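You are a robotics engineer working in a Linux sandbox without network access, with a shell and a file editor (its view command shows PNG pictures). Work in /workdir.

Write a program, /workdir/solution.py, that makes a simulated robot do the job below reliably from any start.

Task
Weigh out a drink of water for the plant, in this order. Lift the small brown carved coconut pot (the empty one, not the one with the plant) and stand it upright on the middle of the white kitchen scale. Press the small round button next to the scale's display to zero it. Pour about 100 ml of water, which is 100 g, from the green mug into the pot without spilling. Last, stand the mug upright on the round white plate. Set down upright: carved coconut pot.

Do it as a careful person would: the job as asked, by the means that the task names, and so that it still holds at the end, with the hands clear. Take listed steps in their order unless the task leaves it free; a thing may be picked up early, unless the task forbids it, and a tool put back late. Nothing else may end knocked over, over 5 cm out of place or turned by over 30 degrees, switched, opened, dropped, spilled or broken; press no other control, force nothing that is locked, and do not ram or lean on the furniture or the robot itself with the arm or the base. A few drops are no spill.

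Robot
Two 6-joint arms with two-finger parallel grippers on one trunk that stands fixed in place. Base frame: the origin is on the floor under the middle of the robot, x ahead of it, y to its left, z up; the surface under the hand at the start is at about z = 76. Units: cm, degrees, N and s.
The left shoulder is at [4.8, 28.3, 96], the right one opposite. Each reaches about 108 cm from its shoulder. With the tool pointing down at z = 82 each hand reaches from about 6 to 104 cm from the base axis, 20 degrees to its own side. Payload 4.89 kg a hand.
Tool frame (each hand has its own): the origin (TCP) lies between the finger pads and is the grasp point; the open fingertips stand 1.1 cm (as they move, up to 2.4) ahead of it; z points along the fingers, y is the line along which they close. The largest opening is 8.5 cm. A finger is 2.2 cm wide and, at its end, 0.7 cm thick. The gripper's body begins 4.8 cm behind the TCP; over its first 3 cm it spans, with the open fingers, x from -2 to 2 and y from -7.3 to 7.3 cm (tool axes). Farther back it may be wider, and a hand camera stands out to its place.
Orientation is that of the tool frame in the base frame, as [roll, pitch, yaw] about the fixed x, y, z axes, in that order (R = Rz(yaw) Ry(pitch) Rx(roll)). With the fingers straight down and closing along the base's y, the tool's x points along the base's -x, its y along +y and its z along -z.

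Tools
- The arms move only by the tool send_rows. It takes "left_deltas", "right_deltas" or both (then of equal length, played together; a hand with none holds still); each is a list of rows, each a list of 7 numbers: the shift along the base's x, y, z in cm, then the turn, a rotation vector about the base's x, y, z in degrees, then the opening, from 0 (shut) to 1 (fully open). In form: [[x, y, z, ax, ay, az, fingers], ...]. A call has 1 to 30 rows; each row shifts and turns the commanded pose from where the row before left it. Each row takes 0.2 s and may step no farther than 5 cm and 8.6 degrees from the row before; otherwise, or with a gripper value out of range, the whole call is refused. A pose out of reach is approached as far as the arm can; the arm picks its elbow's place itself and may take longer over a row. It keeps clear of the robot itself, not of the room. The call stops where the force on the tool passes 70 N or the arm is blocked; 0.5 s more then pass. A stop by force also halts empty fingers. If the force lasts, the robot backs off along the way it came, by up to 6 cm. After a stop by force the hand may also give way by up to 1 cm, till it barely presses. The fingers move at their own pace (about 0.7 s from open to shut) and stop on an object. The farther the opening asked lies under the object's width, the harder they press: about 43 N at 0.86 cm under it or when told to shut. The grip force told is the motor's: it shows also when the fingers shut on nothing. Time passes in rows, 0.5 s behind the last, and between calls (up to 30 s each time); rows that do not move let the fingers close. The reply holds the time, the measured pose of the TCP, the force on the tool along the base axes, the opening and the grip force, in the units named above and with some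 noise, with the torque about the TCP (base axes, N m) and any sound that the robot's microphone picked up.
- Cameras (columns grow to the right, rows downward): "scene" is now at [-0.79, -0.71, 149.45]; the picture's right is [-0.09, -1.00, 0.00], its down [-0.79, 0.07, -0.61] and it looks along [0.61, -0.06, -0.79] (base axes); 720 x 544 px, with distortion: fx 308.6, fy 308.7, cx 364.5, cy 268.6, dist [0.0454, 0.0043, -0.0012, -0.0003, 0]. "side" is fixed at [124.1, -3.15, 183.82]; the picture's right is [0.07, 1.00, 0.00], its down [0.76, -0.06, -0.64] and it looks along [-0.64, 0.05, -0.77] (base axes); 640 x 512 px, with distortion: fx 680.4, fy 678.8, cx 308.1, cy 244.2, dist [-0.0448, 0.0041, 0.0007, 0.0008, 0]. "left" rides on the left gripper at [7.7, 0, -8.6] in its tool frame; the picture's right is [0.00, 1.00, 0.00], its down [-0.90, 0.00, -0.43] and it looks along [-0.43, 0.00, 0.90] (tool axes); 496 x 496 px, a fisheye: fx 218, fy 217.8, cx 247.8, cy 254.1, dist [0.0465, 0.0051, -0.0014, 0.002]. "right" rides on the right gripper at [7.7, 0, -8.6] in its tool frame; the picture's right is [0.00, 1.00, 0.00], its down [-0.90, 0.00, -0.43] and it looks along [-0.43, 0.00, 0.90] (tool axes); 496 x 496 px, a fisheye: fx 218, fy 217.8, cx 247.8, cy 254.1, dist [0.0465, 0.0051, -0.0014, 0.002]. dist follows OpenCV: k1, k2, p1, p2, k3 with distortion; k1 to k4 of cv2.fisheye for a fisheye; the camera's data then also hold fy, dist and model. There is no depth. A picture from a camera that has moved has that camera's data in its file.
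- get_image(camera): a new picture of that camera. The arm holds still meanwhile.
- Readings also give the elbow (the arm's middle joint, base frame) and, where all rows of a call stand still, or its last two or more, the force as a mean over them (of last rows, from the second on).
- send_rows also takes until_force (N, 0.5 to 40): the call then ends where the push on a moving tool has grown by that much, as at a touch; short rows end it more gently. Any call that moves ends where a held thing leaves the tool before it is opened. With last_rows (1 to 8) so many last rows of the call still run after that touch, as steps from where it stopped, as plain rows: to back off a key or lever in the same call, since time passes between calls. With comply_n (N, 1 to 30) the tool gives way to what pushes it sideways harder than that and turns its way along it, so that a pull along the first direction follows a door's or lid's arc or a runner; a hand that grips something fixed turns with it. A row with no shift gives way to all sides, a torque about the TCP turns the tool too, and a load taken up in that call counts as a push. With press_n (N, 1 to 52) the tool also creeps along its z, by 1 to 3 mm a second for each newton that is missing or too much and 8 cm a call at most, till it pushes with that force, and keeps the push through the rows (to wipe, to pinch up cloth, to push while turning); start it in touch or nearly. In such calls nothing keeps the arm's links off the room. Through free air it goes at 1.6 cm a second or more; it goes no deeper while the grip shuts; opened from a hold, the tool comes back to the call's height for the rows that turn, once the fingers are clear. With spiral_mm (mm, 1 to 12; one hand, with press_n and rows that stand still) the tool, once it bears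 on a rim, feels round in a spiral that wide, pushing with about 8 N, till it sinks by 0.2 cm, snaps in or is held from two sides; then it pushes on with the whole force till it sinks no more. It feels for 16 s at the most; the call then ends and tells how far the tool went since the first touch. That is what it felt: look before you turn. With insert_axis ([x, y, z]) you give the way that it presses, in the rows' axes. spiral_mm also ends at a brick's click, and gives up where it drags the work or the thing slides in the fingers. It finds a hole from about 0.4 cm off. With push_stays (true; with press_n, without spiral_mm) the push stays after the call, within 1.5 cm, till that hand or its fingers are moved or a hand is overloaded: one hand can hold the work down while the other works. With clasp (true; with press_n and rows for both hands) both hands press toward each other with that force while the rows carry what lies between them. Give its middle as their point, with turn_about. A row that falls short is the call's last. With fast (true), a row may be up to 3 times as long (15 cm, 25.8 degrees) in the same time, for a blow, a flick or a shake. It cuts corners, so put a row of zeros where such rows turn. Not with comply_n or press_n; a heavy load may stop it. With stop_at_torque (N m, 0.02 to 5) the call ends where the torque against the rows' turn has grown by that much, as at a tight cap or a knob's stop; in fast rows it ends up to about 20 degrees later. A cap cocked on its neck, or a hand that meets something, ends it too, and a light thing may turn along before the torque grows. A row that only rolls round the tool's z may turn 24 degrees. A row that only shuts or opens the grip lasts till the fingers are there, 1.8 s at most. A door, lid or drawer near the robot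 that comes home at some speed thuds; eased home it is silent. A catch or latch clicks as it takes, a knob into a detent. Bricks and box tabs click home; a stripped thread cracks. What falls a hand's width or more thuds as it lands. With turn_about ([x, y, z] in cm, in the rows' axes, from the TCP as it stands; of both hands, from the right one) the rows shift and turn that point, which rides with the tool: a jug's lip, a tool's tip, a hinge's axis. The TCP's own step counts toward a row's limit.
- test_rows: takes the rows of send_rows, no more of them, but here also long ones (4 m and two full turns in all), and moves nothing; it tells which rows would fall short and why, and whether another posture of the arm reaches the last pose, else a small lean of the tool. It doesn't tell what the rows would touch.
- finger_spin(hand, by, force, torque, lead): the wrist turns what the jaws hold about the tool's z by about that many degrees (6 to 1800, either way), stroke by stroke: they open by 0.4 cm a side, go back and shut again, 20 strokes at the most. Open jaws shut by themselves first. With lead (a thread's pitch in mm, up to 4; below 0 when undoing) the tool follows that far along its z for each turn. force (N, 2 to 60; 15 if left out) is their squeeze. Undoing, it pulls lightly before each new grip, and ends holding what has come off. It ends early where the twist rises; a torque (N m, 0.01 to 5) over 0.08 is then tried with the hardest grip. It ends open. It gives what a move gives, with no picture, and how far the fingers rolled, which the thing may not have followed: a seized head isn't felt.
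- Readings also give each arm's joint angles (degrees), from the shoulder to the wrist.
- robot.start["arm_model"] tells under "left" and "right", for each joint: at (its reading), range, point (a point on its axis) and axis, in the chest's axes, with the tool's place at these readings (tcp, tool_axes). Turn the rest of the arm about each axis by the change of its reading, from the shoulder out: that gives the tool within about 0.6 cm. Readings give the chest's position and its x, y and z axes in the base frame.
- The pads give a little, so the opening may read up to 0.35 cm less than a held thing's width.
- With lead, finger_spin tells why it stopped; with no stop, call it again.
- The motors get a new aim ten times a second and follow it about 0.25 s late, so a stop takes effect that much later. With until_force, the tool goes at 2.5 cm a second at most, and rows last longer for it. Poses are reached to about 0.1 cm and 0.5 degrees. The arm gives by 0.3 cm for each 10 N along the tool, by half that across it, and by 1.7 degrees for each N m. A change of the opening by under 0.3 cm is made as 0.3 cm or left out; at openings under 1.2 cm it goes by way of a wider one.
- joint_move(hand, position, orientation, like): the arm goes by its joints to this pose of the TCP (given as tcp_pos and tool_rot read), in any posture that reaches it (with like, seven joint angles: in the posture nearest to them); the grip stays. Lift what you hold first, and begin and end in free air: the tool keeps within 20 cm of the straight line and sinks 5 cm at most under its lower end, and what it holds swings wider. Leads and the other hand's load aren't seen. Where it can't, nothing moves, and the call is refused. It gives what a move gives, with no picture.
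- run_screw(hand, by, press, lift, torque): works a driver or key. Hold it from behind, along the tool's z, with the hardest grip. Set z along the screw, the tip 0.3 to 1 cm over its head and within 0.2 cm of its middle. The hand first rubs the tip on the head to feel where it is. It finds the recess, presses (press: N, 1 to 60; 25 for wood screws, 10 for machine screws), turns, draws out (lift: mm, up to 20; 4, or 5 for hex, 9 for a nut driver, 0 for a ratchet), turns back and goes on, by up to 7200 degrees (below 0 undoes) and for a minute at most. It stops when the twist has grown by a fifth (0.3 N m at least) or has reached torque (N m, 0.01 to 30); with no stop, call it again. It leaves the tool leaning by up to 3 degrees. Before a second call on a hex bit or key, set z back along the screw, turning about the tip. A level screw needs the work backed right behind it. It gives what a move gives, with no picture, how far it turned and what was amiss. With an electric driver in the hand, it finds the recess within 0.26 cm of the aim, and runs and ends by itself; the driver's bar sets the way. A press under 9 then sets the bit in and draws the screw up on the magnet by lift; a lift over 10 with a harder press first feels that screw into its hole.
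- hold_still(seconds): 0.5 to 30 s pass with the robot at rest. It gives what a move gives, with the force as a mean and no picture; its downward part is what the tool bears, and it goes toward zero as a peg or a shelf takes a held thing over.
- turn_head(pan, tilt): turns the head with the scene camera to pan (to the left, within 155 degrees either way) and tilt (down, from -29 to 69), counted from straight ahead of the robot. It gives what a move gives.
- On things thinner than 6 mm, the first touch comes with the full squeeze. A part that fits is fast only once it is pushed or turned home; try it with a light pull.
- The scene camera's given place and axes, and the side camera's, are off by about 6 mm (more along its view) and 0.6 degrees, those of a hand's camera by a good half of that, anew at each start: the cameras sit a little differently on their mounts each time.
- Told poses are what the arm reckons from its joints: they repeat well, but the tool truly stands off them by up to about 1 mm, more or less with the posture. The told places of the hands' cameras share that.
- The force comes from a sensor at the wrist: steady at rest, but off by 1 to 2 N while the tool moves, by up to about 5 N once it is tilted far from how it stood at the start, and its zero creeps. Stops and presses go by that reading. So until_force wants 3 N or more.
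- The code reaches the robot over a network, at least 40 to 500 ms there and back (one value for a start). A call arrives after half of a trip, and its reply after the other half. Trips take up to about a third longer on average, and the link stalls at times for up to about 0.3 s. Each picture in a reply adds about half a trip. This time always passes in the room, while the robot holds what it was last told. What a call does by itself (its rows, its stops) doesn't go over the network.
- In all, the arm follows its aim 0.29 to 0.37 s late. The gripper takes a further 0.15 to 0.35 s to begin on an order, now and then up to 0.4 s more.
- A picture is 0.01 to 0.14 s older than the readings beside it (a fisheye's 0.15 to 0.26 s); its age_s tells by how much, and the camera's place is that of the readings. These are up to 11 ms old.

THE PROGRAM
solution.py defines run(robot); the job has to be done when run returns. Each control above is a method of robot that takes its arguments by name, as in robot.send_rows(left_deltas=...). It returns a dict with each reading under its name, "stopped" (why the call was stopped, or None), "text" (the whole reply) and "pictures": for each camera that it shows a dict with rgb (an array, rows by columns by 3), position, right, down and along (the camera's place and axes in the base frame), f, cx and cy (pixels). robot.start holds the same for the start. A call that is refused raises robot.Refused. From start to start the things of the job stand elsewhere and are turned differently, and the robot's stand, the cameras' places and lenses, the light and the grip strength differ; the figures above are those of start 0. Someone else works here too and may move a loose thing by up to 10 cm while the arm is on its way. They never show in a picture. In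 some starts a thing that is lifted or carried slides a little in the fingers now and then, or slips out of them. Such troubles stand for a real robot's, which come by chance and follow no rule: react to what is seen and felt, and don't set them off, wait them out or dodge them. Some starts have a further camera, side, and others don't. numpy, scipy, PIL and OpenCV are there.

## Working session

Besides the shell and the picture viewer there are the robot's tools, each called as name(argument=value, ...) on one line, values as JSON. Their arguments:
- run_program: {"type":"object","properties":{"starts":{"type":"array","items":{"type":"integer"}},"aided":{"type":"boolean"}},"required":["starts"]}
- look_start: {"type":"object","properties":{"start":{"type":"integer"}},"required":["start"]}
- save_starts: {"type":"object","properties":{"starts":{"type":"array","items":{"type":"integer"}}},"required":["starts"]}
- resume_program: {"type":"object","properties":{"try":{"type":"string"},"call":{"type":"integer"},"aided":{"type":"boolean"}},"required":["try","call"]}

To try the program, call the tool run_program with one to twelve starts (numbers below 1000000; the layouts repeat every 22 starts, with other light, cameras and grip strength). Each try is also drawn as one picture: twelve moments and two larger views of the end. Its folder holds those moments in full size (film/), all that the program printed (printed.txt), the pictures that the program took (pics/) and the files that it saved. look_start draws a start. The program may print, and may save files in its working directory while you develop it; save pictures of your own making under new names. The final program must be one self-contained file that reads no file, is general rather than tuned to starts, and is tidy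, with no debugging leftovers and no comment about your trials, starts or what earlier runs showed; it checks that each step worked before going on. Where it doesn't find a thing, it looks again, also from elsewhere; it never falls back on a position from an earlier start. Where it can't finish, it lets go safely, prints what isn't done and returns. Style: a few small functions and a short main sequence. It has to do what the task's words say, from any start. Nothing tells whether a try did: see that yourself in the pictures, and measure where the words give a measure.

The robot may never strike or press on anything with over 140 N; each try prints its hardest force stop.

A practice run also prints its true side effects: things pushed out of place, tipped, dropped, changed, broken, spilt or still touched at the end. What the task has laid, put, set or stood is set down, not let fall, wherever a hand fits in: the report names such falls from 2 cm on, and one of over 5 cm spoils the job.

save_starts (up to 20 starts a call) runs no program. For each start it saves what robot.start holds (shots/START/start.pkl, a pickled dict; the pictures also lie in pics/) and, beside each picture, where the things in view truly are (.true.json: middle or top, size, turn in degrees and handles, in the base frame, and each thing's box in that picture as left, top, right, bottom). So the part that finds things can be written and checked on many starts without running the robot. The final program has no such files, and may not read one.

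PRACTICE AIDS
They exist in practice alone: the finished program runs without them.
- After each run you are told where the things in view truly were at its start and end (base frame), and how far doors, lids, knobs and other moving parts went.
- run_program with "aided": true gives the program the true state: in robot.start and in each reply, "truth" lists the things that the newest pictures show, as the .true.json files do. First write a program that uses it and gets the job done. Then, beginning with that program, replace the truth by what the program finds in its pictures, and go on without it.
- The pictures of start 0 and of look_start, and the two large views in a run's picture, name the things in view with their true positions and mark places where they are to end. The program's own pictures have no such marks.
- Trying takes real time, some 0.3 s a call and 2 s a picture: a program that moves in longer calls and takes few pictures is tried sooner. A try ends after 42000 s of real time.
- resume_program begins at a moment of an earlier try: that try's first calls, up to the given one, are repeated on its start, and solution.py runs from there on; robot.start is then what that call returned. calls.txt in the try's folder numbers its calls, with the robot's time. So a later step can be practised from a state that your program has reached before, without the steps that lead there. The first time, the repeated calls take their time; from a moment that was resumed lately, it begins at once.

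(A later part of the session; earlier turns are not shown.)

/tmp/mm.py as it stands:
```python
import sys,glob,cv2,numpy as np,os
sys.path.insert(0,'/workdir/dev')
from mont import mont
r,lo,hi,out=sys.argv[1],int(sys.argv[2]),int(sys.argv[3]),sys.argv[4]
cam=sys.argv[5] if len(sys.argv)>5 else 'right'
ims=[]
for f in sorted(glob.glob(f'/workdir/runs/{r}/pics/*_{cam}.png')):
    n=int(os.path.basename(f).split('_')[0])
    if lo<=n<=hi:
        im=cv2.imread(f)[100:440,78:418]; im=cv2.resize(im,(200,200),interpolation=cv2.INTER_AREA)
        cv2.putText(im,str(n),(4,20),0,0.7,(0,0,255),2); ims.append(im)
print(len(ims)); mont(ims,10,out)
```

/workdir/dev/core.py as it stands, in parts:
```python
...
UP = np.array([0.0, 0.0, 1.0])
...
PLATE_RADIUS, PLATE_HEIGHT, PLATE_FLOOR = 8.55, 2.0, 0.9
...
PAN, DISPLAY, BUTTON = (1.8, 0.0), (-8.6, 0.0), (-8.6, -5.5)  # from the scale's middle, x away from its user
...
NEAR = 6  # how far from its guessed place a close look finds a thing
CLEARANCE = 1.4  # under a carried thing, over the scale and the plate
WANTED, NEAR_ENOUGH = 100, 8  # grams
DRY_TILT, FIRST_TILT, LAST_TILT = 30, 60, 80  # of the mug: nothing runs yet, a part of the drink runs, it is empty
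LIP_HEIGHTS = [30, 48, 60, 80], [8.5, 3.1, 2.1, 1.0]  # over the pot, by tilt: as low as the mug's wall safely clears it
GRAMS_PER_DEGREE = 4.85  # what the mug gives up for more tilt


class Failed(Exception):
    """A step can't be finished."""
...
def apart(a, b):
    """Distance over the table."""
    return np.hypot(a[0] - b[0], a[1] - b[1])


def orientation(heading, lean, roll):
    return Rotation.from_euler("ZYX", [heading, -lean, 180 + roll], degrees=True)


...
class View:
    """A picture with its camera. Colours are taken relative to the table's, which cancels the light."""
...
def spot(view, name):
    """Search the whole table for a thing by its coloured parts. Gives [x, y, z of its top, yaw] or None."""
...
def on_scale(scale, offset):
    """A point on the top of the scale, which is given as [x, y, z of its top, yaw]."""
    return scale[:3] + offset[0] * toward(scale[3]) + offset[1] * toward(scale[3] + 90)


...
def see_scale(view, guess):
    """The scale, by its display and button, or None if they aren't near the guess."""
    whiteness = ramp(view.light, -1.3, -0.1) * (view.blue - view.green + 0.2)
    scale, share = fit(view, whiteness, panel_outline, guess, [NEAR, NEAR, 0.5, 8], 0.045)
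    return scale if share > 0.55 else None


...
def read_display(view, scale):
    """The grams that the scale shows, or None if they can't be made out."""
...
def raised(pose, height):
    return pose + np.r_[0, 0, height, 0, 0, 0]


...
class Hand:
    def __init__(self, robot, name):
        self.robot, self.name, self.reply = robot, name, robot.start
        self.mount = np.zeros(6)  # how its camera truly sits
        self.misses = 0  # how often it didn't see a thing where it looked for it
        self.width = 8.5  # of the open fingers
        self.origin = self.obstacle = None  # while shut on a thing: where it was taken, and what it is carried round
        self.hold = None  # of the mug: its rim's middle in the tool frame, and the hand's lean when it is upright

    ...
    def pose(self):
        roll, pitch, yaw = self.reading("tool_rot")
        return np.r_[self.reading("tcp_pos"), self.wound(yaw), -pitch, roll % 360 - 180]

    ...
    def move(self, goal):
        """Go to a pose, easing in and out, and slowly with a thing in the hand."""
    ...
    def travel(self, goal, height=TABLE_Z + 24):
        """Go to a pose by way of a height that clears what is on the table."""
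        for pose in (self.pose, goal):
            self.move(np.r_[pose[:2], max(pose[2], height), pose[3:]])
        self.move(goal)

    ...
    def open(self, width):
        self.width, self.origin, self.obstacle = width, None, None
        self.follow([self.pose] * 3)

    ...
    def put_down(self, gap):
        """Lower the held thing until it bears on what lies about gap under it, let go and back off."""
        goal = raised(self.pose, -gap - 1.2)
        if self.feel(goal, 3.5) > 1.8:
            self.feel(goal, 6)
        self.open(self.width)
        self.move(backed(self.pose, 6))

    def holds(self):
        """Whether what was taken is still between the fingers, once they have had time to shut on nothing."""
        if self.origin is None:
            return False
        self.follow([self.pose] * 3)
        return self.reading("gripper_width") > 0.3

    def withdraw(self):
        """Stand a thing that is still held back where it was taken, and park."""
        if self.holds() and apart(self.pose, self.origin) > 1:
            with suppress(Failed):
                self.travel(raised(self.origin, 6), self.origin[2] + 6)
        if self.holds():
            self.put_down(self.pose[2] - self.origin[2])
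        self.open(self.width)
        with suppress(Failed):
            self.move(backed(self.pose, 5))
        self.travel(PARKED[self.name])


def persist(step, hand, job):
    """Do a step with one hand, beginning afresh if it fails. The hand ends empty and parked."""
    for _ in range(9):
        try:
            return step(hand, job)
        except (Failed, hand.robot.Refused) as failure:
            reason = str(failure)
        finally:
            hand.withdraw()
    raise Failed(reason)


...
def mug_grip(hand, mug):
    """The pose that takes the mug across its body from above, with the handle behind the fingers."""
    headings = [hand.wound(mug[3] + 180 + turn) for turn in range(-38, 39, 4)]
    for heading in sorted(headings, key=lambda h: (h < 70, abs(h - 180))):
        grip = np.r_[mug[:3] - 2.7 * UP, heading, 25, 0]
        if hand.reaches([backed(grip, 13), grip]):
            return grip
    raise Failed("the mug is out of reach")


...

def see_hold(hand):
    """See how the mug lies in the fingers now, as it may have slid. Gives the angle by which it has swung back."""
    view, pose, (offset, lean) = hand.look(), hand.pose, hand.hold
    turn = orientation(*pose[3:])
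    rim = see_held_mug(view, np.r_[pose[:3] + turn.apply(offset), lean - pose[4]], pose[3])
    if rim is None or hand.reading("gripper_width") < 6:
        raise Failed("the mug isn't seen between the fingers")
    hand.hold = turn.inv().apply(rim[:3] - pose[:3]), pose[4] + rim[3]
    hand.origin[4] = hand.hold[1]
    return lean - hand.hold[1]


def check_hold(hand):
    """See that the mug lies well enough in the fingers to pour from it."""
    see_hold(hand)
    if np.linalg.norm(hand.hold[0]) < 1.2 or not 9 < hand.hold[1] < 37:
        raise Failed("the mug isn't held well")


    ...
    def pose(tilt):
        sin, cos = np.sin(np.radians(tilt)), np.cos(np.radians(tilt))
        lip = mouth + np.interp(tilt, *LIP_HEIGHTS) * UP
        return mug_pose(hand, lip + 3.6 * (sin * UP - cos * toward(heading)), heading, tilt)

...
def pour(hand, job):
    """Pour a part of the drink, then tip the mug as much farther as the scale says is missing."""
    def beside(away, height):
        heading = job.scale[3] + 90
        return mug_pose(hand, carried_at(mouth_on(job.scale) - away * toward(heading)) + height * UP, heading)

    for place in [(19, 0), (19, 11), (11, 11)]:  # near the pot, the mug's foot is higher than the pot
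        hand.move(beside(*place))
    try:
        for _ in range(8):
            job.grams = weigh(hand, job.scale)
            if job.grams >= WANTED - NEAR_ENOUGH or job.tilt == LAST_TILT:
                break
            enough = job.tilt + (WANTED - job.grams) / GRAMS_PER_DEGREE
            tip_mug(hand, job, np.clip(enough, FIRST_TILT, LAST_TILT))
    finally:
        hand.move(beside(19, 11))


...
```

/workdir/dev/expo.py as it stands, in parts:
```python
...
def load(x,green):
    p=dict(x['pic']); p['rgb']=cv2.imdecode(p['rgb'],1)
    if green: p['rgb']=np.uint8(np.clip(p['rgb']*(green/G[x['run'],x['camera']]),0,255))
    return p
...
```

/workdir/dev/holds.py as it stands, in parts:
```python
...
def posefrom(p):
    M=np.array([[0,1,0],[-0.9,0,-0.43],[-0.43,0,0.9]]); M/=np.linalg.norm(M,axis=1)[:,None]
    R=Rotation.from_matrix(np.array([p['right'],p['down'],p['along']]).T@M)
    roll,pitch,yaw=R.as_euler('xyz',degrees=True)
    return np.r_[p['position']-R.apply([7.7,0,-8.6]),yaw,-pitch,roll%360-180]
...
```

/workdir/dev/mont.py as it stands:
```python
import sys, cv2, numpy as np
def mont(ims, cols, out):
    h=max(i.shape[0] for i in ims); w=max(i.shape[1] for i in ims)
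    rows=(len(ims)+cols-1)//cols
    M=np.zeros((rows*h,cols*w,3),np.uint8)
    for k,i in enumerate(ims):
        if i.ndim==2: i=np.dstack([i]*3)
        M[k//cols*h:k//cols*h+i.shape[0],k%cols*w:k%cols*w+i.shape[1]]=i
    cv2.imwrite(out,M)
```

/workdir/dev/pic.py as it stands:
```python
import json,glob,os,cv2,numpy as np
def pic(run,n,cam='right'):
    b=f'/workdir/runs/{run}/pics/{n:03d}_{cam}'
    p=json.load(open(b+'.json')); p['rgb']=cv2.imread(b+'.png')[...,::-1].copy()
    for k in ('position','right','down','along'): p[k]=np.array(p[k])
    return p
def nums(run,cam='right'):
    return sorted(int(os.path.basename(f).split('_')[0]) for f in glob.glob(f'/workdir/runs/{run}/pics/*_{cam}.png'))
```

```bash
cd /workdir/dev; sed -n 300,318p core.py; cat > tips.py <<'E'
import sys,pickle
from core import *
from pic import *
from holds import posefrom
from multiprocessing import Pool
def one(run):
    s=spot(View(pic(run,nums(run,'scene')[1],'scene')),'scale')
    seq=[]
    for n in nums(run):
        p=pic(run,n); pose=posefrom(p)
        if n>140 and abs(pose[3]-90)<4 and pose[2]>94 and pose[4]>5 and apart(pose,on_scale(s,PAN))>9.5:
            v=View(p); sc=see_scale(v,s)
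            if sc is None: continue
            g=read_display(v,sc)
            if g is not None and (not seq or abs(seq[-1]-g)>0): seq.append(g)
    return run,seq
if __name__=='__main__':
    with Pool(2) as P:
        for r,s in P.imap(one,sys.argv[1:]): print(r,s,flush=True)
E
python3 - <<'E'
from core import *
from pic import *
r='046_start186'
for n in nums(r,'scene'):
    v=View(pic(r,n,'scene')); print(n,spot(v,'plate'),spot(v,'mug'))
E
time python3 tips.py $(ls ../runs | grep -E '^(033|034|044|045|046)_')
```

```text
    return ink_in(cv2.GaussianBlur(cv2.resize(np.float32(sheet), (118, 50), interpolation=cv2.INTER_AREA), (0, 0), 2.1))


def read_display(view, scale):
    """The grams that the scale shows, or None if they can't be made out."""
    right, down = np.meshgrid(np.arange(-3.4, 3.4, 0.05), np.arange(-1.7, 1.7, 0.05))
    grid = on_scale(scale, DISPLAY) - right[..., None] * toward(scale[3] + 90) - down[..., None] * toward(scale[3])
    ink = ink_in(view.sample(np.exp(view.light), grid))
    ink /= 0.8 * cv2.blur(cv2.dilate(ink, np.ones((55, 21), np.uint8)), (15, 15)) + 0.2 * ink.max() + 1e-6
    scores = [cv2.matchTemplate(ink, drawn_reading(grams), cv2.TM_CCOEFF_NORMED).max() for grams in range(250)]
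    return int(np.argmax(scores)) if max(scores) > 0.83 else None


# ---------------------------------------------------------------- moving

def raised(pose, height):
    return pose + np.r_[0, 0, height, 0, 0, 0]


0 [ 55.5 -35.5  78.    0. ] [47.5  4.  84.5  0. ]
3 [ 55. -35.  78.   0.] [47.   4.5 84.5  0. ]
30 [ 54.5 -35.5  78.    0. ] [47.   4.5 84.5  0. ]
57 [ 54.5 -35.5  78.    0. ] [47.   4.5 84.5  0. ]
59 [ 55.  -35.5  78.    0. ] [47.   4.5 84.5  0. ]
61 [ 55. -35.  78.   0.] [47.   4.5 84.5  0. ]
63 [ 55.  -35.5  78.    0. ] [47.   4.5 84.5  0. ]
127 [ 54.5 -35.5  78.    0. ] [47.   4.5 84.5  0. ]
191 [ 56.  -38.5  78.    0. ] [ 47.  -14.5  84.5   0. ]
233 [ 56.  -38.5  78.    0. ] [ 57.  -22.5  84.5   0. ]
033_start146 []
033_start147 [0, 59, 98]
033_start148 [0, 66, 100]
033_start149 [0, 61, 103]
033_start150 [0, 65, 102]
033_start151 [0, 60, 105]
033_start152 [0, 55, 101]
033_start153 [0, 4, 87, 103]
033_start154 [0, 63, 98]
033_start155 [0, 56, 99]
033_start156 [0, 63, 102]
033_start157 [0, 61, 100]
034_start137 [0, 60, 101]
034_start146 [0, 61, 99]
034_start158 [0, 59, 99]
034_start159 [0, 56, 100]
034_start160 [0, 63, 97]
034_start161 [0, 59, 104]
034_start162 [0, 10, 11, 91, 92]
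034_start163 []
034_start164 [0, 8, 92]
034_start165 [0, 60, 99]
034_start166 [0, 63, 101]
034_start167 [0, 59, 101]
044_start158 []
044_start159 []
044_start160 []
044_start161 []
045_start169 [0, 59, 102]
045_start170 [0, 60, 86, 102]
045_start171 [0, 55, 98]
045_start172 [0, 55, 102]
045_start173 [0, 54, 106]
045_start174 [0, 64, 100]
045_start175 [0, 59, 103]
045_start176 [0, 67, 101]
045_start177 [0, 66, 101]
045_start178 [0, 61, 99]
046_start179 [0, 61, 102]
046_start180 [0, 66, 99]
046_start181 [0, 65, 100]
046_start182 [0, 60, 96]
046_start183 [0, 62, 100]
046_start184 [0, 67, 98, 93]
046_start185 [0, 64, 99]
046_start186 [0, 39, 83, 110]
046_start187 [0, 59, 96]
046_start188 [0, 63, 101]
real	2m15.692s
user	4m9.921s
sys	0m8.669s
```

```bash
cd /workdir/dev; cp core.py core_v6.py; python3 - <<'E'
s=open('core.py').read()
def rep(a,b,n=1):
    global s
    assert s.count(a)==n,(a,s.count(a)); s=s.replace(a,b)
rep('''CLEARANCE = 1.4  # under a carried thing, over the scale and the plate
''','''CLEARANCE = 1.4  # under a carried thing, over the scale and the plate
GRIP_DEPTH = 2.7  # of the grasp point under the mug's rim
''')
rep("grip = np.r_[mug[:3] - 2.7 * UP, heading, 25, 0]","grip = np.r_[mug[:3] - GRIP_DEPTH * UP, heading, 25, 0]")
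rep('''    see_hold(hand)
    if np.linalg.norm(hand.hold[0]) < 1.2 or not 9 < hand.hold[1] < 37:
        raise Failed("the mug isn't held well")
''','''    see_hold(hand)
    offset, lean = hand.hold
    slid = np.linalg.norm(orientation(0, lean, 0).apply(offset) - GRIP_DEPTH * UP)
    if slid > 1.5 or not 9 < lean < 37:
        raise Failed("the mug isn't held well")
''')
rep('''    for place in [(19, 0), (19, 11), (11, 11)]:  # near the pot, the mug's foot is higher than the pot
        hand.move(beside(*place))
    try:
        for _ in range(8):
''','''    hand.move(beside(19, 0))
    if apart(hand.pose, job.plate) > PLATE_RADIUS + 6:  # there is room to stand the mug here for a new grip
        hand.rest = raised(hand.pose, -PLATE_HEIGHT - CLEARANCE)
    check_hold(hand)
    try:
        hand.move(beside(19, 11))  # near the pot, the mug's foot is higher than the pot
        hand.move(beside(11, 11))
        for _ in range(8):
''')
rep('''    finally:
        hand.move(beside(19, 11))
''','''    finally:
        hand.move(beside(19, 11))
        hand.move(beside(19, 0))
''')
s=s.replace('self.origin','self.rest').replace('hand.origin','hand.rest')
rep("# while shut on a thing: where it was taken, and what it is carried round","# while shut on a thing: where it can be stood, and what it is carried round")
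rep('''        """Stand a thing that is still held back where it was taken, and park."""
        if self.holds() and apart(self.pose, self.rest) > 1:
            with suppress(Failed):
                self.travel(raised(self.rest, 6), self.rest[2] + 6)
        if self.holds():
            self.put_down(self.pose[2] - self.rest[2])
        self.open(self.width)
''','''        """Stand down a thing that is still held, and park."""
        if self.holds() and apart(self.pose, self.rest) > 3:
            with suppress(Failed):
                self.travel(raised(self.rest, 6), self.rest[2] + 6)
        if self.holds():
            self.put_down(self.pose[2] - self.rest[2])
        if self.rest is not None:
            print(f"What the {self.name} hand held has slipped out of it.")
        self.open(self.width)
''')
open('core.py','w').write(s)
E
diff core_v6.py core.py; awk 'length>120' core.py; python3 -m pyflakes core.py; cat drv13.py | head -50; sed -n 100,148p ../runs/046_start186/calls.txt | cut -c1-40 | tr '\n' ';'
```

```text
24a25
> GRIP_DEPTH = 2.7  # of the grasp point under the mug's rim
340c341
<         self.origin = self.obstacle = None  # while shut on a thing: where it was taken, and what it is carried round
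---
>         self.rest = self.obstacle = None  # while shut on a thing: where it can be stood, and what it is carried round
357c358
<         opening = self.width / 8.5 if self.origin is None else 0.0
---
>         opening = self.width / 8.5 if self.rest is None else 0.0
372c373
<         step = 4.8 if self.origin is None else 1.6
---
>         step = 4.8 if self.rest is None else 1.6
400c401
<         self.width, self.origin, self.obstacle = width, None, None
---
>         self.width, self.rest, self.obstacle = width, None, None
405c406
<         self.origin, self.obstacle = self.pose, obstacle
---
>         self.rest, self.obstacle = self.pose, obstacle
421c422
<         if self.origin is None:
---
>         if self.rest is None:
427,428c428,429
<         """Stand a thing that is still held back where it was taken, and park."""
<         if self.holds() and apart(self.pose, self.origin) > 1:
---
>         """Stand down a thing that is still held, and park."""
>         if self.holds() and apart(self.pose, self.rest) > 3:
430c431
<                 self.travel(raised(self.origin, 6), self.origin[2] + 6)
---
>                 self.travel(raised(self.rest, 6), self.rest[2] + 6)
432c433,435
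<             self.put_down(self.pose[2] - self.origin[2])
---
>             self.put_down(self.pose[2] - self.rest[2])
>         if self.rest is not None:
>             print(f"What the {self.name} hand held has slipped out of it.")
603c606
<         grip = np.r_[mug[:3] - 2.7 * UP, heading, 25, 0]
---
>         grip = np.r_[mug[:3] - GRIP_DEPTH * UP, heading, 25, 0]
628c631
<     hand.origin[4] = hand.hold[1]
---
>     hand.rest[4] = hand.hold[1]
635c638,640
<     if np.linalg.norm(hand.hold[0]) < 1.2 or not 9 < hand.hold[1] < 37:
---
>     offset, lean = hand.hold
>     slid = np.linalg.norm(orientation(0, lean, 0).apply(offset) - GRIP_DEPTH * UP)
>     if slid > 1.5 or not 9 < lean < 37:
690,691c695,698
<     for place in [(19, 0), (19, 11), (11, 11)]:  # near the pot, the mug's foot is higher than the pot
<         hand.move(beside(*place))
---
>     hand.move(beside(19, 0))
>     if apart(hand.pose, job.plate) > PLATE_RADIUS + 6:  # there is room to stand the mug here for a new grip
>         hand.rest = raised(hand.pose, -PLATE_HEIGHT - CLEARANCE)
>     check_hold(hand)
692a700,701
>         hand.move(beside(19, 11))  # near the pot, the mug's foot is higher than the pot
>         hand.move(beside(11, 11))
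700a710
>         hand.move(beside(19, 0))

import pickle
OUT = []
def truth(r):
    t = r["truth"]; t = t["things"] if isinstance(t, dict) else t
    return {x["name"]: x for x in t}
def run(robot):
    np.set_printoptions(suppress=True, precision=1)
    left, right, job = Hand(robot, "left"), Hand(robot, "right"), Job()
    T = {}
    def state(cam="scene"):
        r = robot.get_image(camera=cam); T.update(truth(r)); p = T["carved coconut bowl"]
        return np.array(p["centre"]), p["tilt"]
    left.travel(PARKED["left"]); right.travel(PARKED["right"]); state()
    pan = np.array(T["kitchen scale pan"]["top"]); job.scale = np.r_[pan - [1.8, 0, 0], 0]
    rng = np.random.default_rng(int(robot.start["pictures"]["scene"]["f"] * 1000))
    _spot = spot; log = []
    def spy(view, name):
        r = _spot(view, name)
        if name == "fallen pot": OUT.append((view.picture, T["carved coconut bowl"])); log.append("-" if r is None else f"s{r[3]:.0f}")
        return r
    globals()["spot"] = spy
    take, put = right.take, right.put_down
    def take2(*a): take(*a); log.append(f'w{right.reading("gripper_width")} z{right.pose[2]:.1f}')
    def put2(gap): log.append(f'tilt {state("right")[1]}'); put(gap)
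    right.take, right.put_down = take2, put2
    try:
        for cycle in range(4):
            left.open(1.9); c, tilt = state(); left.travel(raised(backed(pot_pose(c + 5.9 * UP, 282, 36), 4.5), 3))
            for _ in range(2):
                c, tilt = state("left"); left.move(backed(pot_pose(c + 5.9 * UP, 282, 36), 4.5))
            left.feel(pot_pose(c + 5.9 * UP, 282, 36), 4); left.take(0.2, 1.6, None)
            left.move(pot_pose(np.r_[c[:2], 91], 282, 40)); place = np.r_[pan[0] + rng.uniform(-3, 3), pan[1] + rng.uniform(13, 19)]
            h = rng.uniform(235, 305); left.move(pot_pose(np.r_[place, 91], h, 40)); left.move(pot_pose(np.r_[place + 4 * toward(h + 90)[:2], 87.5], h, 0))
            left.open(3); left.withdraw(); robot.hold_still(seconds=5); c, tilt = state(); text = f"c{cycle} lies {c} {tilt}:"
            for attempt in range(3):
                if tilt < 20: break
                log.clear()
                try: right_pot(right, job)
                except (Failed, robot.Refused) as e: log.append(f"FAIL {e} {right.pose[:5]}")
                right.withdraw(); c, tilt = state(); text += f" [{' '.join(log)}] -> {c - pan} {tilt};"
            print(text, "scale", np.array(T["kitchen scale pan"]["top"]) - pan)
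            if tilt >= 20: break
    except Failed as e:
        print("driver:", e)
    pickle.dump(OUT, open("fallen.pkl", "wb"))
100 157.2 s send_rows;101 160.4 s send_rows;102 161.6 s hold_still;103 161.7 s get_image;104 162.9 s turn_head;105 163.0 s get_image;106 165.3 s send_rows;107 167.6 s send_rows;108 169.1 s send_rows;109 170.2 s hold_still;110 170.4 s get_image;111 172.0 s send_rows;112 173.1 s hold_still;113 173.2 s get_image;114 173.4 s test_rows;115 176.7 s send_rows;116 177.8 s hold_still;117 177.9 s get_image;118 178.1 s test_rows;119 178.2 s test_rows;120 179.9 s send_rows;121 181.0 s hold_still;122 181.1 s get_image;123 181.3 s test_rows;124 182.8 s send_rows;125 182.9 s test_rows;126 188.6 s send_rows;127 190.5 s send_rows;128 191.6 s hold_still;129 191.7 s get_image;130 193.7 s send_rows;131 194.8 s hold_still;132 194.9 s get_image;133 201.1 s send_rows;134 203.8 s send_rows;135 206.0 s send_rows;136 207.1 s hold_still;137 207.2 s get_image;138 209.2 s send_rows;139 210.3 s hold_still;140 210.3 s get_image;141 212.3 s send_rows;142 213.4 s hold_still;143 213.5 s get_image;144 214.8 s hold_still;145 214.9 s get_image;146 218.3 s send_rows;147 219.4 s hold_still;148 219.5 s get_image;
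python3.13: No module named pyflakes
```

```bash
cd /workdir/dev; cat > drv14.py <<'E'


_check, _count = check_hold, [0]
def check_hold(hand):
    _count[0] += 1
    _check(hand)
    print("check", _count[0], hand.pose.round(1), orientation(0, hand.hold[1], 0).apply(hand.hold[0]).round(1), round(hand.hold[1]), "rest", hand.rest.round(1))
    if _count[0] in (3, 8):
        raise Failed("forced")
E
cat core.py drv14.py > ../solution.py; python3 -m py_compile ../solution.py && echo ok
```

```text
ok
```

run_program(starts=[186,185,184,182,188])

```text
start 186: the program ran to its end; ended at 506 s after 363 calls; force stops 0; side effects: none; picture: runs/047_start186/film.png
truly, at the start (base frame, cm): carved coconut bowl middle [63.8, 15.2, 82.3], turned 180.0 degrees; kitchen scale pan top [66.8, -10.0, 77.8], turned -90.0 degrees; kitchen scale tare button middle [56.4, -15.5, 77.9], slid to -0.0 (shut 0.0, open 0.2); mug middle [46.2, 4.2, 80.3], turned 95.0 degrees; dessert plate middle [54.3, -37.1, 77.0], turned -58.0 degrees; jade plant middle [61.0, 27.5, 85.4], turned 180.0 degrees; glass table mat middle [70.0, 22.3, 76.2], turned 180.0 degrees; lighter middle [73.6, 23.5, 76.9], turned -138.0 degrees
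truly, at the end (base frame, cm): carved coconut bowl middle [67.0, -9.8, 83.7], turned -170.0 degrees; kitchen scale pan top [66.8, -10.0, 77.8], turned -90.0 degrees; kitchen scale tare button middle [56.4, -15.5, 77.9], slid to -0.0 (shut 0.0, open 0.2); mug middle [55.5, -37.8, 81.1], turned -24.0 degrees; dessert plate middle [54.3, -37.1, 77.0], turned -58.0 degrees; jade plant middle [61.0, 27.5, 85.4], turned 180.0 degrees
truly, parts that move: kitchen scale tare button slides from 0 (shut) to 2 (open) mm: -0 at the start, -0 to 1.3 on the way, -0 at the end
check 1 [ 4.630e+01  2.700e+00  8.190e+01  2.361e+02  2.500e+01 -1.000e-01] [-0.2  0.   2.6] 26 rest [ 4.620e+01  2.700e+00  8.190e+01  2.361e+02  2.560e+01 -1.000e-01]
check 3 [ 4.610e+01  2.400e+00  8.200e+01  2.311e+02  2.530e+01 -1.000e-01] [-0.1  0.   2.5] 26 rest [ 4.610e+01  2.400e+00  8.200e+01  2.311e+02  2.580e+01 -2.000e-01]
check 4 [4.640e+01 2.500e+00 8.200e+01 2.312e+02 2.490e+01 1.000e-01] [0.2 0.  2.5] 25 rest [4.640e+01 2.500e+00 8.190e+01 2.312e+02 2.510e+01 2.000e-01]
check 5 [ 46.4   2.5  85.4 231.3  25.6   0. ] [0.2 0.1 2.5] 25 rest [4.640e+01 2.500e+00 8.190e+01 2.312e+02 2.500e+01 2.000e-01]
check 6 [ 66.9 -29.3  85.4  89.9  24.9   0. ] [0.1 0.  2.5] 25 rest [4.640e+01 2.500e+00 8.190e+01 2.312e+02 2.470e+01 2.000e-01]
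check 7 [ 66.9 -21.2  96.4  89.8  24.4   0.1] [ 0.1 -0.   2.4] 24 rest [4.640e+01 2.500e+00 8.190e+01 2.312e+02 2.380e+01 2.000e-01]
check 8 [ 66.8 -21.1  96.4  89.9  24.2   0.4] [ 0.  -0.   2.3] 21 rest [4.640e+01 2.500e+00 8.190e+01 2.312e+02 2.110e+01 2.000e-01]
check 9 [ 4.580e+01  1.700e+00  8.200e+01  2.301e+02  2.520e+01 -1.000e-01] [0.  0.  2.4] 25 rest [ 45.8   1.6  81.9 230.1  25.5   0. ]
check 10 [ 4.580e+01  1.600e+00  8.540e+01  2.301e+02  2.520e+01 -1.000e-01] [0.  0.1 2.5] 26 rest [ 45.8   1.6  81.9 230.1  25.6   0. ]
check 11 [ 66.8 -29.1  85.4  90.2  25.6  -0.2] [-0.1 -0.   2.5] 25 rest [ 45.8   1.6  81.9 230.1  25.2   0. ]
check 12 [ 66.8 -21.   96.4  90.1  25.1  -0.1] [-0.1  0.   2.3] 22 rest [ 45.8   1.6  81.9 230.1  22.2   0. ]
check 13 [ 66.8 -21.   96.4  90.1  24.7   0. ] [-0.   0.   2.3] 19 rest [ 45.8   1.6  81.9 230.1  19.1   0. ]
Done: the pot holds 103 g of water.

start 185: the program ran to its end; ended at 492 s after 342 calls; force stops 0; side effects: none; picture: runs/047_start185/film.png
truly, at the start (base frame, cm): carved coconut bowl middle [63.8, 20.2, 82.3], turned -180.0 degrees; kitchen scale pan top [66.8, -5.0, 77.8], turned -90.0 degrees; kitchen scale tare button middle [56.4, -10.5, 77.9], slid to -0.0 (shut 0.0, open 0.2); mug middle [42.8, 8.7, 80.3], turned -9.0 degrees; dessert plate middle [53.7, -24.8, 77.0], turned -177.0 degrees; jade plant middle [61.0, 32.5, 85.4], turned -180.0 degrees
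truly, at the end (base frame, cm): carved coconut bowl middle [66.8, -4.5, 83.7], turned -177.0 degrees; kitchen scale pan top [66.8, -5.0, 77.8], turned -90.0 degrees; kitchen scale tare button middle [56.4, -10.5, 77.9], slid to -0.0 (shut 0.0, open 0.2); mug middle [53.5, -26.2, 81.1], turned -96.0 degrees; dessert plate middle [53.7, -24.8, 77.0], turned -177.0 degrees; jade plant middle [61.0, 32.5, 85.4], turned -180.0 degrees
truly, parts that move: kitchen scale tare button slides from 0 (shut) to 2 (open) mm: -0 at the start, -0 to 1.2 on the way, -0 at the end
check 1 [ 41.5   8.9  81.6 180.8  25.    0. ] [-0.1  0.   2.8] 26 rest [ 41.5   8.9  81.6 180.8  25.7   0. ]
check 3 [ 41.    8.8  81.7 180.9  25.1  -0.3] [-0.1  0.1  2.8] 26 rest [ 40.9   8.8  81.6 180.8  26.2  -0.2]
check 4 [4.100e+01 8.700e+00 8.160e+01 1.809e+02 2.530e+01 1.000e-01] [-0.1  0.1  2.8] 26 rest [ 41.    8.7  81.6 180.8  26.5   0.3]
check 5 [ 40.9   8.7  85.1 180.9  26.3   0. ] [-0.1  0.1  2.8] 27 rest [ 41.    8.7  81.6 180.8  26.6   0.3]
check 6 [ 67.  -23.9  85.1  90.2  26.5   0. ] [-0.  -0.   2.8] 25 rest [ 67.  -23.9  81.7  90.2  25.2   0. ]
check 7 [ 66.9 -16.   96.2  90.   25.4   0. ] [-0.  -0.1  2.8] 25 rest [ 67.  -23.9  81.7  90.2  25.    0. ]
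check 8 [ 66.9 -16.   96.2  90.3  25.3  -0.1] [-0.1 -0.   2.8] 25 rest [ 67.  -23.9  81.7  90.2  25.2   0. ]
check 9 [ 6.71e+01 -2.41e+01  8.19e+01  1.24e+02  2.48e+01  1.00e-01] [ 0.1 -0.   2.6] 25 rest [ 67.1 -24.1  81.8 124.   25.3   0.2]
check 10 [ 67.1 -24.2  85.2 124.   25.5   0.2] [0.1 0.  2.6] 25 rest [ 67.1 -24.1  81.8 124.   25.4   0.2]
check 11 [ 67.  -24.1  85.3  90.4  25.3   0.1] [ 0.2 -0.   2.6] 25 rest [ 67.  -24.1  81.9  90.3  24.6   0.1]
check 12 [ 66.9 -16.2  96.3  90.1  24.6  -0.2] [ 0.1 -0.   2.6] 25 rest [ 67.  -24.1  81.9  90.3  24.9   0.1]
Done: the pot holds 99 g of water.

start 184: the program ran to its end; ended at 607 s after 328 calls; force stops 0; side effects: none; picture: runs/047_start184/film.png
truly, at the start (base frame, cm): carved coconut bowl middle [63.8, 15.2, 82.3], turned 180.0 degrees; kitchen scale pan top [66.8, -10.0, 77.8], turned -90.0 degrees; kitchen scale tare button middle [56.4, -15.5, 77.9], slid to -0.0 (shut 0.0, open 0.2); mug middle [44.3, 2.5, 80.3], turned 172.0 degrees; dessert plate middle [50.4, -38.8, 77.0], turned 14.0 degrees; jade plant middle [61.0, 27.5, 85.4], turned 180.0 degrees
truly, at the end (base frame, cm): carved coconut bowl middle [67.0, -9.8, 83.7], turned -172.0 degrees; kitchen scale pan top [66.8, -10.0, 77.8], turned -90.0 degrees; kitchen scale tare button middle [56.4, -15.5, 77.9], slid to -0.0 (shut 0.0, open 0.2); mug middle [50.2, -40.2, 81.1], turned -96.0 degrees; dessert plate middle [50.4, -38.8, 77.0], turned 14.0 degrees; jade plant middle [61.0, 27.5, 85.4], turned 180.0 degrees
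truly, parts that move: kitchen scale tare button slides from 0 (shut) to 2 (open) mm: -0 at the start, -0 to 1.2 on the way, -0 at the end
check 1 [ 45.6   2.2  81.8 314.   25.2   0. ] [-0.1 -0.1  2.7] 25 rest [ 4.560e+01  2.100e+00  8.170e+01  3.141e+02  2.490e+01 -1.000e-01]
check 2 [ 4.570e+01  2.200e+00  8.500e+01  3.142e+02  2.490e+01 -3.000e-01] [-0.1 -0.1  2.7] 25 rest [ 4.560e+01  2.100e+00  8.170e+01  3.141e+02  2.540e+01 -1.000e-01]
check 3 [ 66.6 -28.9  85.1  89.8  25.3   0.2] [-0.  -0.   2.7] 26 rest [ 66.6 -28.9  81.8  89.8  25.7   0.2]
check 4 [ 6.680e+01 -2.890e+01  8.190e+01  1.639e+02  2.490e+01  1.000e-01] [ 0.1 -0.1  2.6] 26 rest [ 6.670e+01 -2.890e+01  8.190e+01  1.639e+02  2.590e+01  1.000e-01]
check 5 [ 6.670e+01 -2.890e+01  8.530e+01  1.633e+02  2.540e+01  1.000e-01] [ 0.1 -0.1  2.6] 26 rest [ 6.670e+01 -2.890e+01  8.190e+01  1.639e+02  2.570e+01  1.000e-01]
check 6 [ 66.7 -29.1  85.3  90.4  25.9   0. ] [0.1 0.  2.4] 22 rest [ 66.7 -29.1  81.9  90.4  21.7   0. ]
check 7 [ 66.7 -21.1  96.4  89.7  21.4   0.1] [0.1 0.  2.4] 22 rest [ 66.7 -29.1  81.9  90.4  21.8   0. ]
check 8 [ 66.7 -21.1  96.3  89.9  21.4   0.3] [0.1 0.  2.4] 22 rest [ 66.7 -29.1  81.9  90.4  21.9   0. ]
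check 9 [ 66.8 -29.   81.8  91.   25.    0. ] [0.  0.  2.7] 26 rest [ 66.8 -29.   81.8  90.9  26.    0.1]
check 10 [ 66.8 -29.   85.2  91.   26.   -0.1] [-0.   0.   2.7] 26 rest [ 66.8 -29.   81.8  90.9  26.    0.1]
check 11 [ 66.8 -29.   85.3  89.8  26.1   0.4] [0.  0.  2.7] 26 rest [ 66.8 -29.   81.9  89.8  26.    0.4]
check 12 [ 66.8 -21.1  96.3  90.5  26.4  -0.2] [-0.  -0.   2.6] 24 rest [ 66.8 -29.   81.9  89.8  23.5   0.4]
check 13 [ 66.8 -21.2  96.2  90.6  26.2  -0.4] [-0.1  0.   2.4] 19 rest [ 66.8 -29.   81.9  89.8  18.8   0.4]
Not done: the pot holds 112 g of water.

start 182: the program ran to its end; ended at 497 s after 348 calls; force stops 0; side effects: none; picture: runs/047_start182/film.png
truly, at the start (base frame, cm): carved coconut bowl middle [63.8, 10.2, 82.3], turned 180.0 degrees; kitchen scale pan top [66.8, -15.0, 77.8], turned -90.0 degrees; kitchen scale tare button middle [56.4, -20.5, 77.9], slid to -0.0 (shut 0.0, open 0.2); mug middle [40.4, -16.9, 80.3], turned 26.0 degrees; dessert plate middle [47.8, -37.6, 77.0], turned -73.0 degrees; jade plant middle [61.0, 22.5, 85.4], turned 180.0 degrees; glass table mat middle [70.0, 17.3, 76.2], turned 180.0 degrees; lighter middle [73.6, 18.5, 76.9], turned -138.0 degrees; kitchen scale middle [65.0, -15.0, 76.9], turned -90.0 degrees
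truly, at the end (base frame, cm): carved coconut bowl middle [67.1, -15.2, 83.7], turned -147.0 degrees; kitchen scale pan top [66.8, -15.0, 77.8], turned -90.0 degrees; kitchen scale tare button middle [56.4, -20.5, 77.9], slid to -0.0 (shut 0.0, open 0.2); mug middle [47.6, -39.1, 81.1], turned -96.0 degrees; dessert plate middle [47.8, -37.6, 77.0], turned -73.0 degrees; jade plant middle [61.0, 22.5, 85.4], turned 180.0 degrees
truly, parts that move: kitchen scale tare button slides from 0 (shut) to 2 (open) mm: -0 at the start, -0 to 1.3 on the way, -0 at the end
check 1 [ 3.920e+01 -1.770e+01  8.190e+01  1.782e+02  2.520e+01 -1.000e-01] [ 0.  -0.   2.6] 25 rest [ 3.910e+01 -1.770e+01  8.190e+01  1.782e+02  2.510e+01  1.000e-01]
check 2 [ 3.920e+01 -1.750e+01  8.530e+01  1.782e+02  2.520e+01 -1.000e-01] [0.  0.  2.6] 25 rest [ 3.910e+01 -1.770e+01  8.190e+01  1.782e+02  2.540e+01  1.000e-01]
check 3 [ 66.7 -34.2  85.3  89.8  25.2   0. ] [-0.   0.1  2.6] 26 rest [ 66.8 -34.2  81.8  89.8  25.8   0. ]
check 4 [ 66.7 -34.1  81.7 155.6  24.6   0. ] [-0.1 -0.   2.8] 25 rest [ 66.7 -34.1  81.7 155.6  25.    0. ]
check 5 [ 66.6 -34.2  85.2 155.5  25.2   0.2] [-0.   0.   2.8] 25 rest [ 66.7 -34.1  81.7 155.6  25.    0. ]
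check 6 [ 66.8 -34.1  85.   90.2  24.8   0.1] [-0.1  0.1  2.8] 25 rest [ 66.8 -34.1  81.7  90.2  24.6   0. ]
check 7 [ 66.8 -26.1  96.1  89.7  24.8   0. ] [-0.1  0.1  2.8] 25 rest [ 66.8 -34.1  81.7  90.2  24.9   0. ]
check 8 [ 66.7 -26.2  96.   90.   24.8  -0.3] [-0.1  0.1  2.8] 25 rest [ 66.8 -34.1  81.7  90.2  25.2   0. ]
check 9 [ 66.9 -33.9  81.9  90.   25.1  -0.2] [-0.1  0.1  2.7] 26 rest [ 66.9 -33.9  81.8  90.   25.6  -0.2]
check 10 [ 66.9 -33.9  85.3  90.   25.6  -0.3] [-0.   0.1  2.7] 25 rest [ 66.9 -33.9  81.8  90.   25.5  -0.2]
check 11 [ 66.9 -33.9  85.3  90.   25.6  -0.3] [-0.   0.1  2.7] 26 rest [ 66.9 -33.9  81.9  90.   25.7  -0.3]
check 12 [ 66.9 -26.   96.2  90.   25.6  -0.2] [-0.1  0.1  2.6] 26 rest [ 66.9 -33.9  81.9  90.   25.6  -0.3]
Done: the pot holds 96 g of water.

start 188: the program ran to its end; ended at 559 s after 336 calls; force stops 0; side effects: none; picture: runs/047_start188/film.png
truly, at the start (base frame, cm): carved coconut bowl middle [63.8, 15.2, 82.3], turned -180.0 degrees; kitchen scale pan top [66.8, -10.0, 77.8], turned -90.0 degrees; kitchen scale tare button middle [56.4, -15.5, 77.9], slid to -0.0 (shut 0.0, open 0.2); mug middle [30.8, -3.6, 80.3], turned 177.0 degrees; dessert plate middle [54.0, -37.9, 77.0], turned 55.0 degrees; jade plant middle [61.0, 27.5, 85.4], turned -180.0 degrees; glass table mat middle [70.0, 22.3, 76.2], turned -180.0 degrees; lighter middle [73.6, 23.5, 76.9], turned -138.0 degrees
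truly, at the end (base frame, cm): carved coconut bowl middle [66.9, -9.9, 83.7], turned -168.0 degrees; kitchen scale pan top [66.8, -10.0, 77.8], turned -90.0 degrees; kitchen scale tare button middle [56.4, -15.5, 77.9], slid to -0.0 (shut 0.0, open 0.2); mug middle [53.8, -39.4, 81.1], turned -96.0 degrees; dessert plate middle [54.0, -37.9, 77.0], turned 55.0 degrees; jade plant middle [61.0, 27.5, 85.4], turned -180.0 degrees
truly, parts that move: kitchen scale tare button slides from 0 (shut) to 2 (open) mm: -0 at the start, -0 to 1.5 on the way, -0 at the end
check 1 [ 3.230e+01 -3.800e+00  8.170e+01  3.198e+02  2.510e+01  1.000e-01] [-0.1  0.1  2.7] 25 rest [ 32.3  -3.9  81.7 319.7  25.2   0. ]
check 2 [ 3.240e+01 -3.900e+00  8.510e+01  3.198e+02  2.510e+01  1.000e-01] [-0.2  0.   2.7] 25 rest [ 32.3  -3.9  81.7 319.7  25.3   0. ]
check 3 [ 66.8 -28.8  85.2  89.9  25.3   0. ] [-0.1 -0.1  2.7] 25 rest [ 66.8 -28.8  81.7  89.9  25.5   0. ]
check 4 [ 67.1 -28.9  82.2 164.6  25.    0.4] [ 0.1 -0.   2.3] 25 rest [ 67.1 -28.8  82.2 164.7  25.5   0.3]
check 6 [ 6.690e+01 -2.910e+01  8.210e+01  1.673e+02  2.500e+01 -1.000e-01] [ 0.1 -0.1  2.4] 26 rest [ 66.9 -29.2  82.1 167.2  25.7   0. ]
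check 7 [ 66.9 -29.2  85.4 167.2  25.5   0. ] [ 0.1 -0.1  2.3] 26 rest [ 66.9 -29.2  82.1 167.2  25.7   0. ]
check 8 [ 66.8 -29.   85.6  90.1  26.    0. ] [ 0.2 -0.1  2.4] 25 rest [ 66.8 -29.   82.2  90.1  25.1  -0.1]
check 9 [ 66.8 -28.8  81.9  89.9  25.2  -0.1] [-0.1 -0.1  2.6] 26 rest [ 66.9 -28.8  81.9  90.1  25.5  -0.2]
check 10 [ 66.7 -28.8  85.2  89.9  25.2  -0.1] [-0.1 -0.1  2.6] 26 rest [ 66.9 -28.8  81.9  90.1  25.5  -0.2]
check 11 [ 66.7 -28.8  85.2  89.9  25.2  -0.1] [-0.1 -0.1  2.6] 26 rest [ 66.7 -28.8  81.8  89.9  25.7  -0.1]
check 12 [ 66.7 -20.9  96.3  89.5  25.9   0.3] [-0.1 -0.1  2.6] 26 rest [ 66.7 -28.8  81.8  89.9  25.8  -0.1]
check 13 [ 66.7 -21.   96.3  89.7  25.6   0.3] [-0.1 -0.1  2.6] 26 rest [ 66.7 -28.8  81.8  89.9  25.8  -0.1]
Done: the pot holds 102 g of water.
```

```bash
cd /workdir/dev; cp core.py ../solution.py; python3 tips.py 047_start184 047_start186 047_start185 047_start182 047_start188; python3 holds.py /tmp/h.pkl 047_start184 047_start186 046_start186 045_start170 033_start153 >/dev/null; python3 - <<'E'
import pickle
for r,o in pickle.load(open('/tmp/h.pkl','rb')).items():
    print(r,' '.join(f"{n}:{'T' if p[4]<5 else ''}{h[1]:.0f}/{h[0][2]:.1f}" for n,p,h in o if h and p[2]>94))
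E
python3 /tmp/mm.py 047_start184 225 400 /tmp/x.png
```

```text
047_start184 [0, 66, 89, 112]
047_start186 [0, 71, 86, 103]
047_start185 [0, 60, 99]
047_start182 [0, 63, 96]
047_start188 [0, 55, 102]
047_start184 219:22/2.7 222:22/2.7 225:22/2.7 227:22/2.7 231:T20/2.8 233:T20/2.8 237:22/2.7 239:22/2.7 243:22/2.7 246:22/2.7 300:23/3.0 303:23/3.0 306:23/3.0 308:23/2.9 312:T23/3.0 314:T23/2.9 318:22/2.9 320:21/2.9 323:19/2.7 326:18/2.7 328:18/2.7 332:T17/2.7 334:T17/2.7 338:15/2.5 340:15/2.5 343:15/2.5
047_start186 249:24/2.4 253:24/2.4 256:24/2.4 258:24/2.4 261:T22/2.4 263:T22/2.4 268:21/2.2 270:21/2.2 273:21/2.2 276:21/2.2 331:22/2.3 335:23/2.3 338:22/2.3 340:22/2.3 343:T22/2.3 345:T23/2.3 349:20/2.2 351:20/2.2 355:19/2.2 358:20/2.2 360:19/2.2 363:T19/2.2 365:T19/2.2 369:20/2.2 371:20/2.2 374:19/2.2
046_start186 163:24/-0.8 166:23/-0.8 169:24/-0.8 172:23/-0.8 175:T-14/-0.4 267:25/2.4 270:25/2.4 273:25/2.4 275:25/2.4 279:T24/2.4 281:T24/2.4 285:25/2.4 287:26/2.4 290:26/2.4 293:26/2.4 295:25/2.4 299:T25/2.4 301:T24/2.4 305:25/2.4 307:26/2.4 310:25/2.4 313:25/2.4 316:25/2.4 319:T24/2.4 321:T24/2.4 325:25/2.4 327:25/2.4 330:26/2.4 335:25/2.4
045_start170 164:26/3.3 167:26/3.3 171:26/3.3 173:26/3.3 176:T26/3.3 178:T26/3.3 183:22/3.2 185:22/3.2 188:22/3.2 191:22/3.2 194:22/3.2 197:T22/3.2 199:T22/3.2 204:22/3.2 206:22/3.2 209:22/3.2 212:22/3.2 214:22/3.2 218:T22/3.2 220:T22/3.2 224:22/3.2 226:22/3.2 230:22/3.2 234:22/3.2
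033_start153 197:24/2.5 200:25/2.5 203:24/2.5 205:25/2.5 209:T24/2.5 211:T24/2.5 215:9/2.2 217:9/2.2 221:9/2.2 224:9/2.2 226:9/2.2 229:T9/2.2 231:T9/2.2 236:9/2.2 238:9/2.2 241:9/2.2 244:9/2.2 246:9/2.2 250:T9/2.1 252:T9/2.2 256:9/2.2 258:9/2.1 261:9/2.1 266:9/2.1
38
```

View /tmp/x.png

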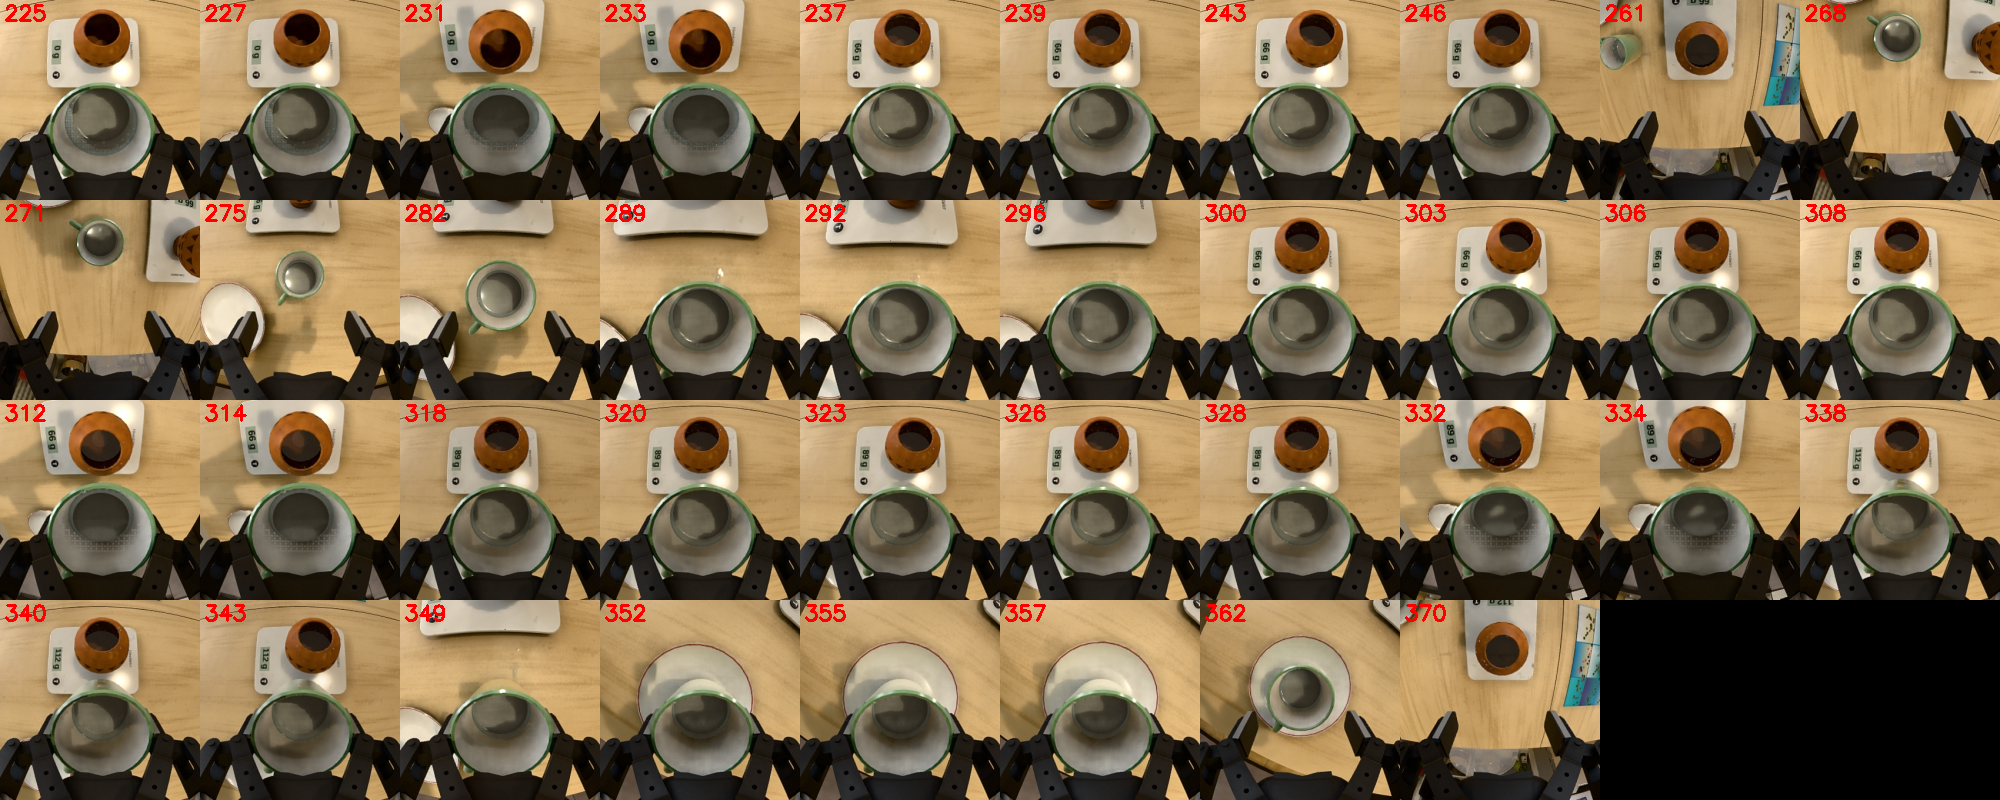

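```bash
cd /workdir/dev; cp core.py core_v7.py; python3 - <<'E'
s=open('core.py').read()
def rep(a,b,n=1):
    global s
    assert s.count(a)==n,(a,s.count(a)); s=s.replace(a,b)
rep("GRAMS_PER_DEGREE = 4.85  # what the mug gives up for more tilt\n","MORE_TILT = [8, 28, 100], [0.4, 5.8, 20.6]  # by the grams missing: a little runs even at the same tilt again\n")
rep("job.tilt + (WANTED - job.grams) / GRAMS_PER_DEGREE","job.tilt + np.interp(WANTED - job.grams, *MORE_TILT)")
open('core.py','w').write(s)
E
cat > drv15.py <<'E'


_tip = tip_mug
def tip_mug(hand, job, tilt):
    if 40 < job.grams < 75:
        tilt -= 2.6
    _tip(hand, job, tilt)
    print(f"had {job.grams} g, tipped to {tilt:.1f}, counted {job.tilt:.1f}")
E
cat core.py drv15.py > ../solution.py; python3 -m py_compile ../solution.py && echo ok; awk 'length>120' core.py
```

```text
ok
```

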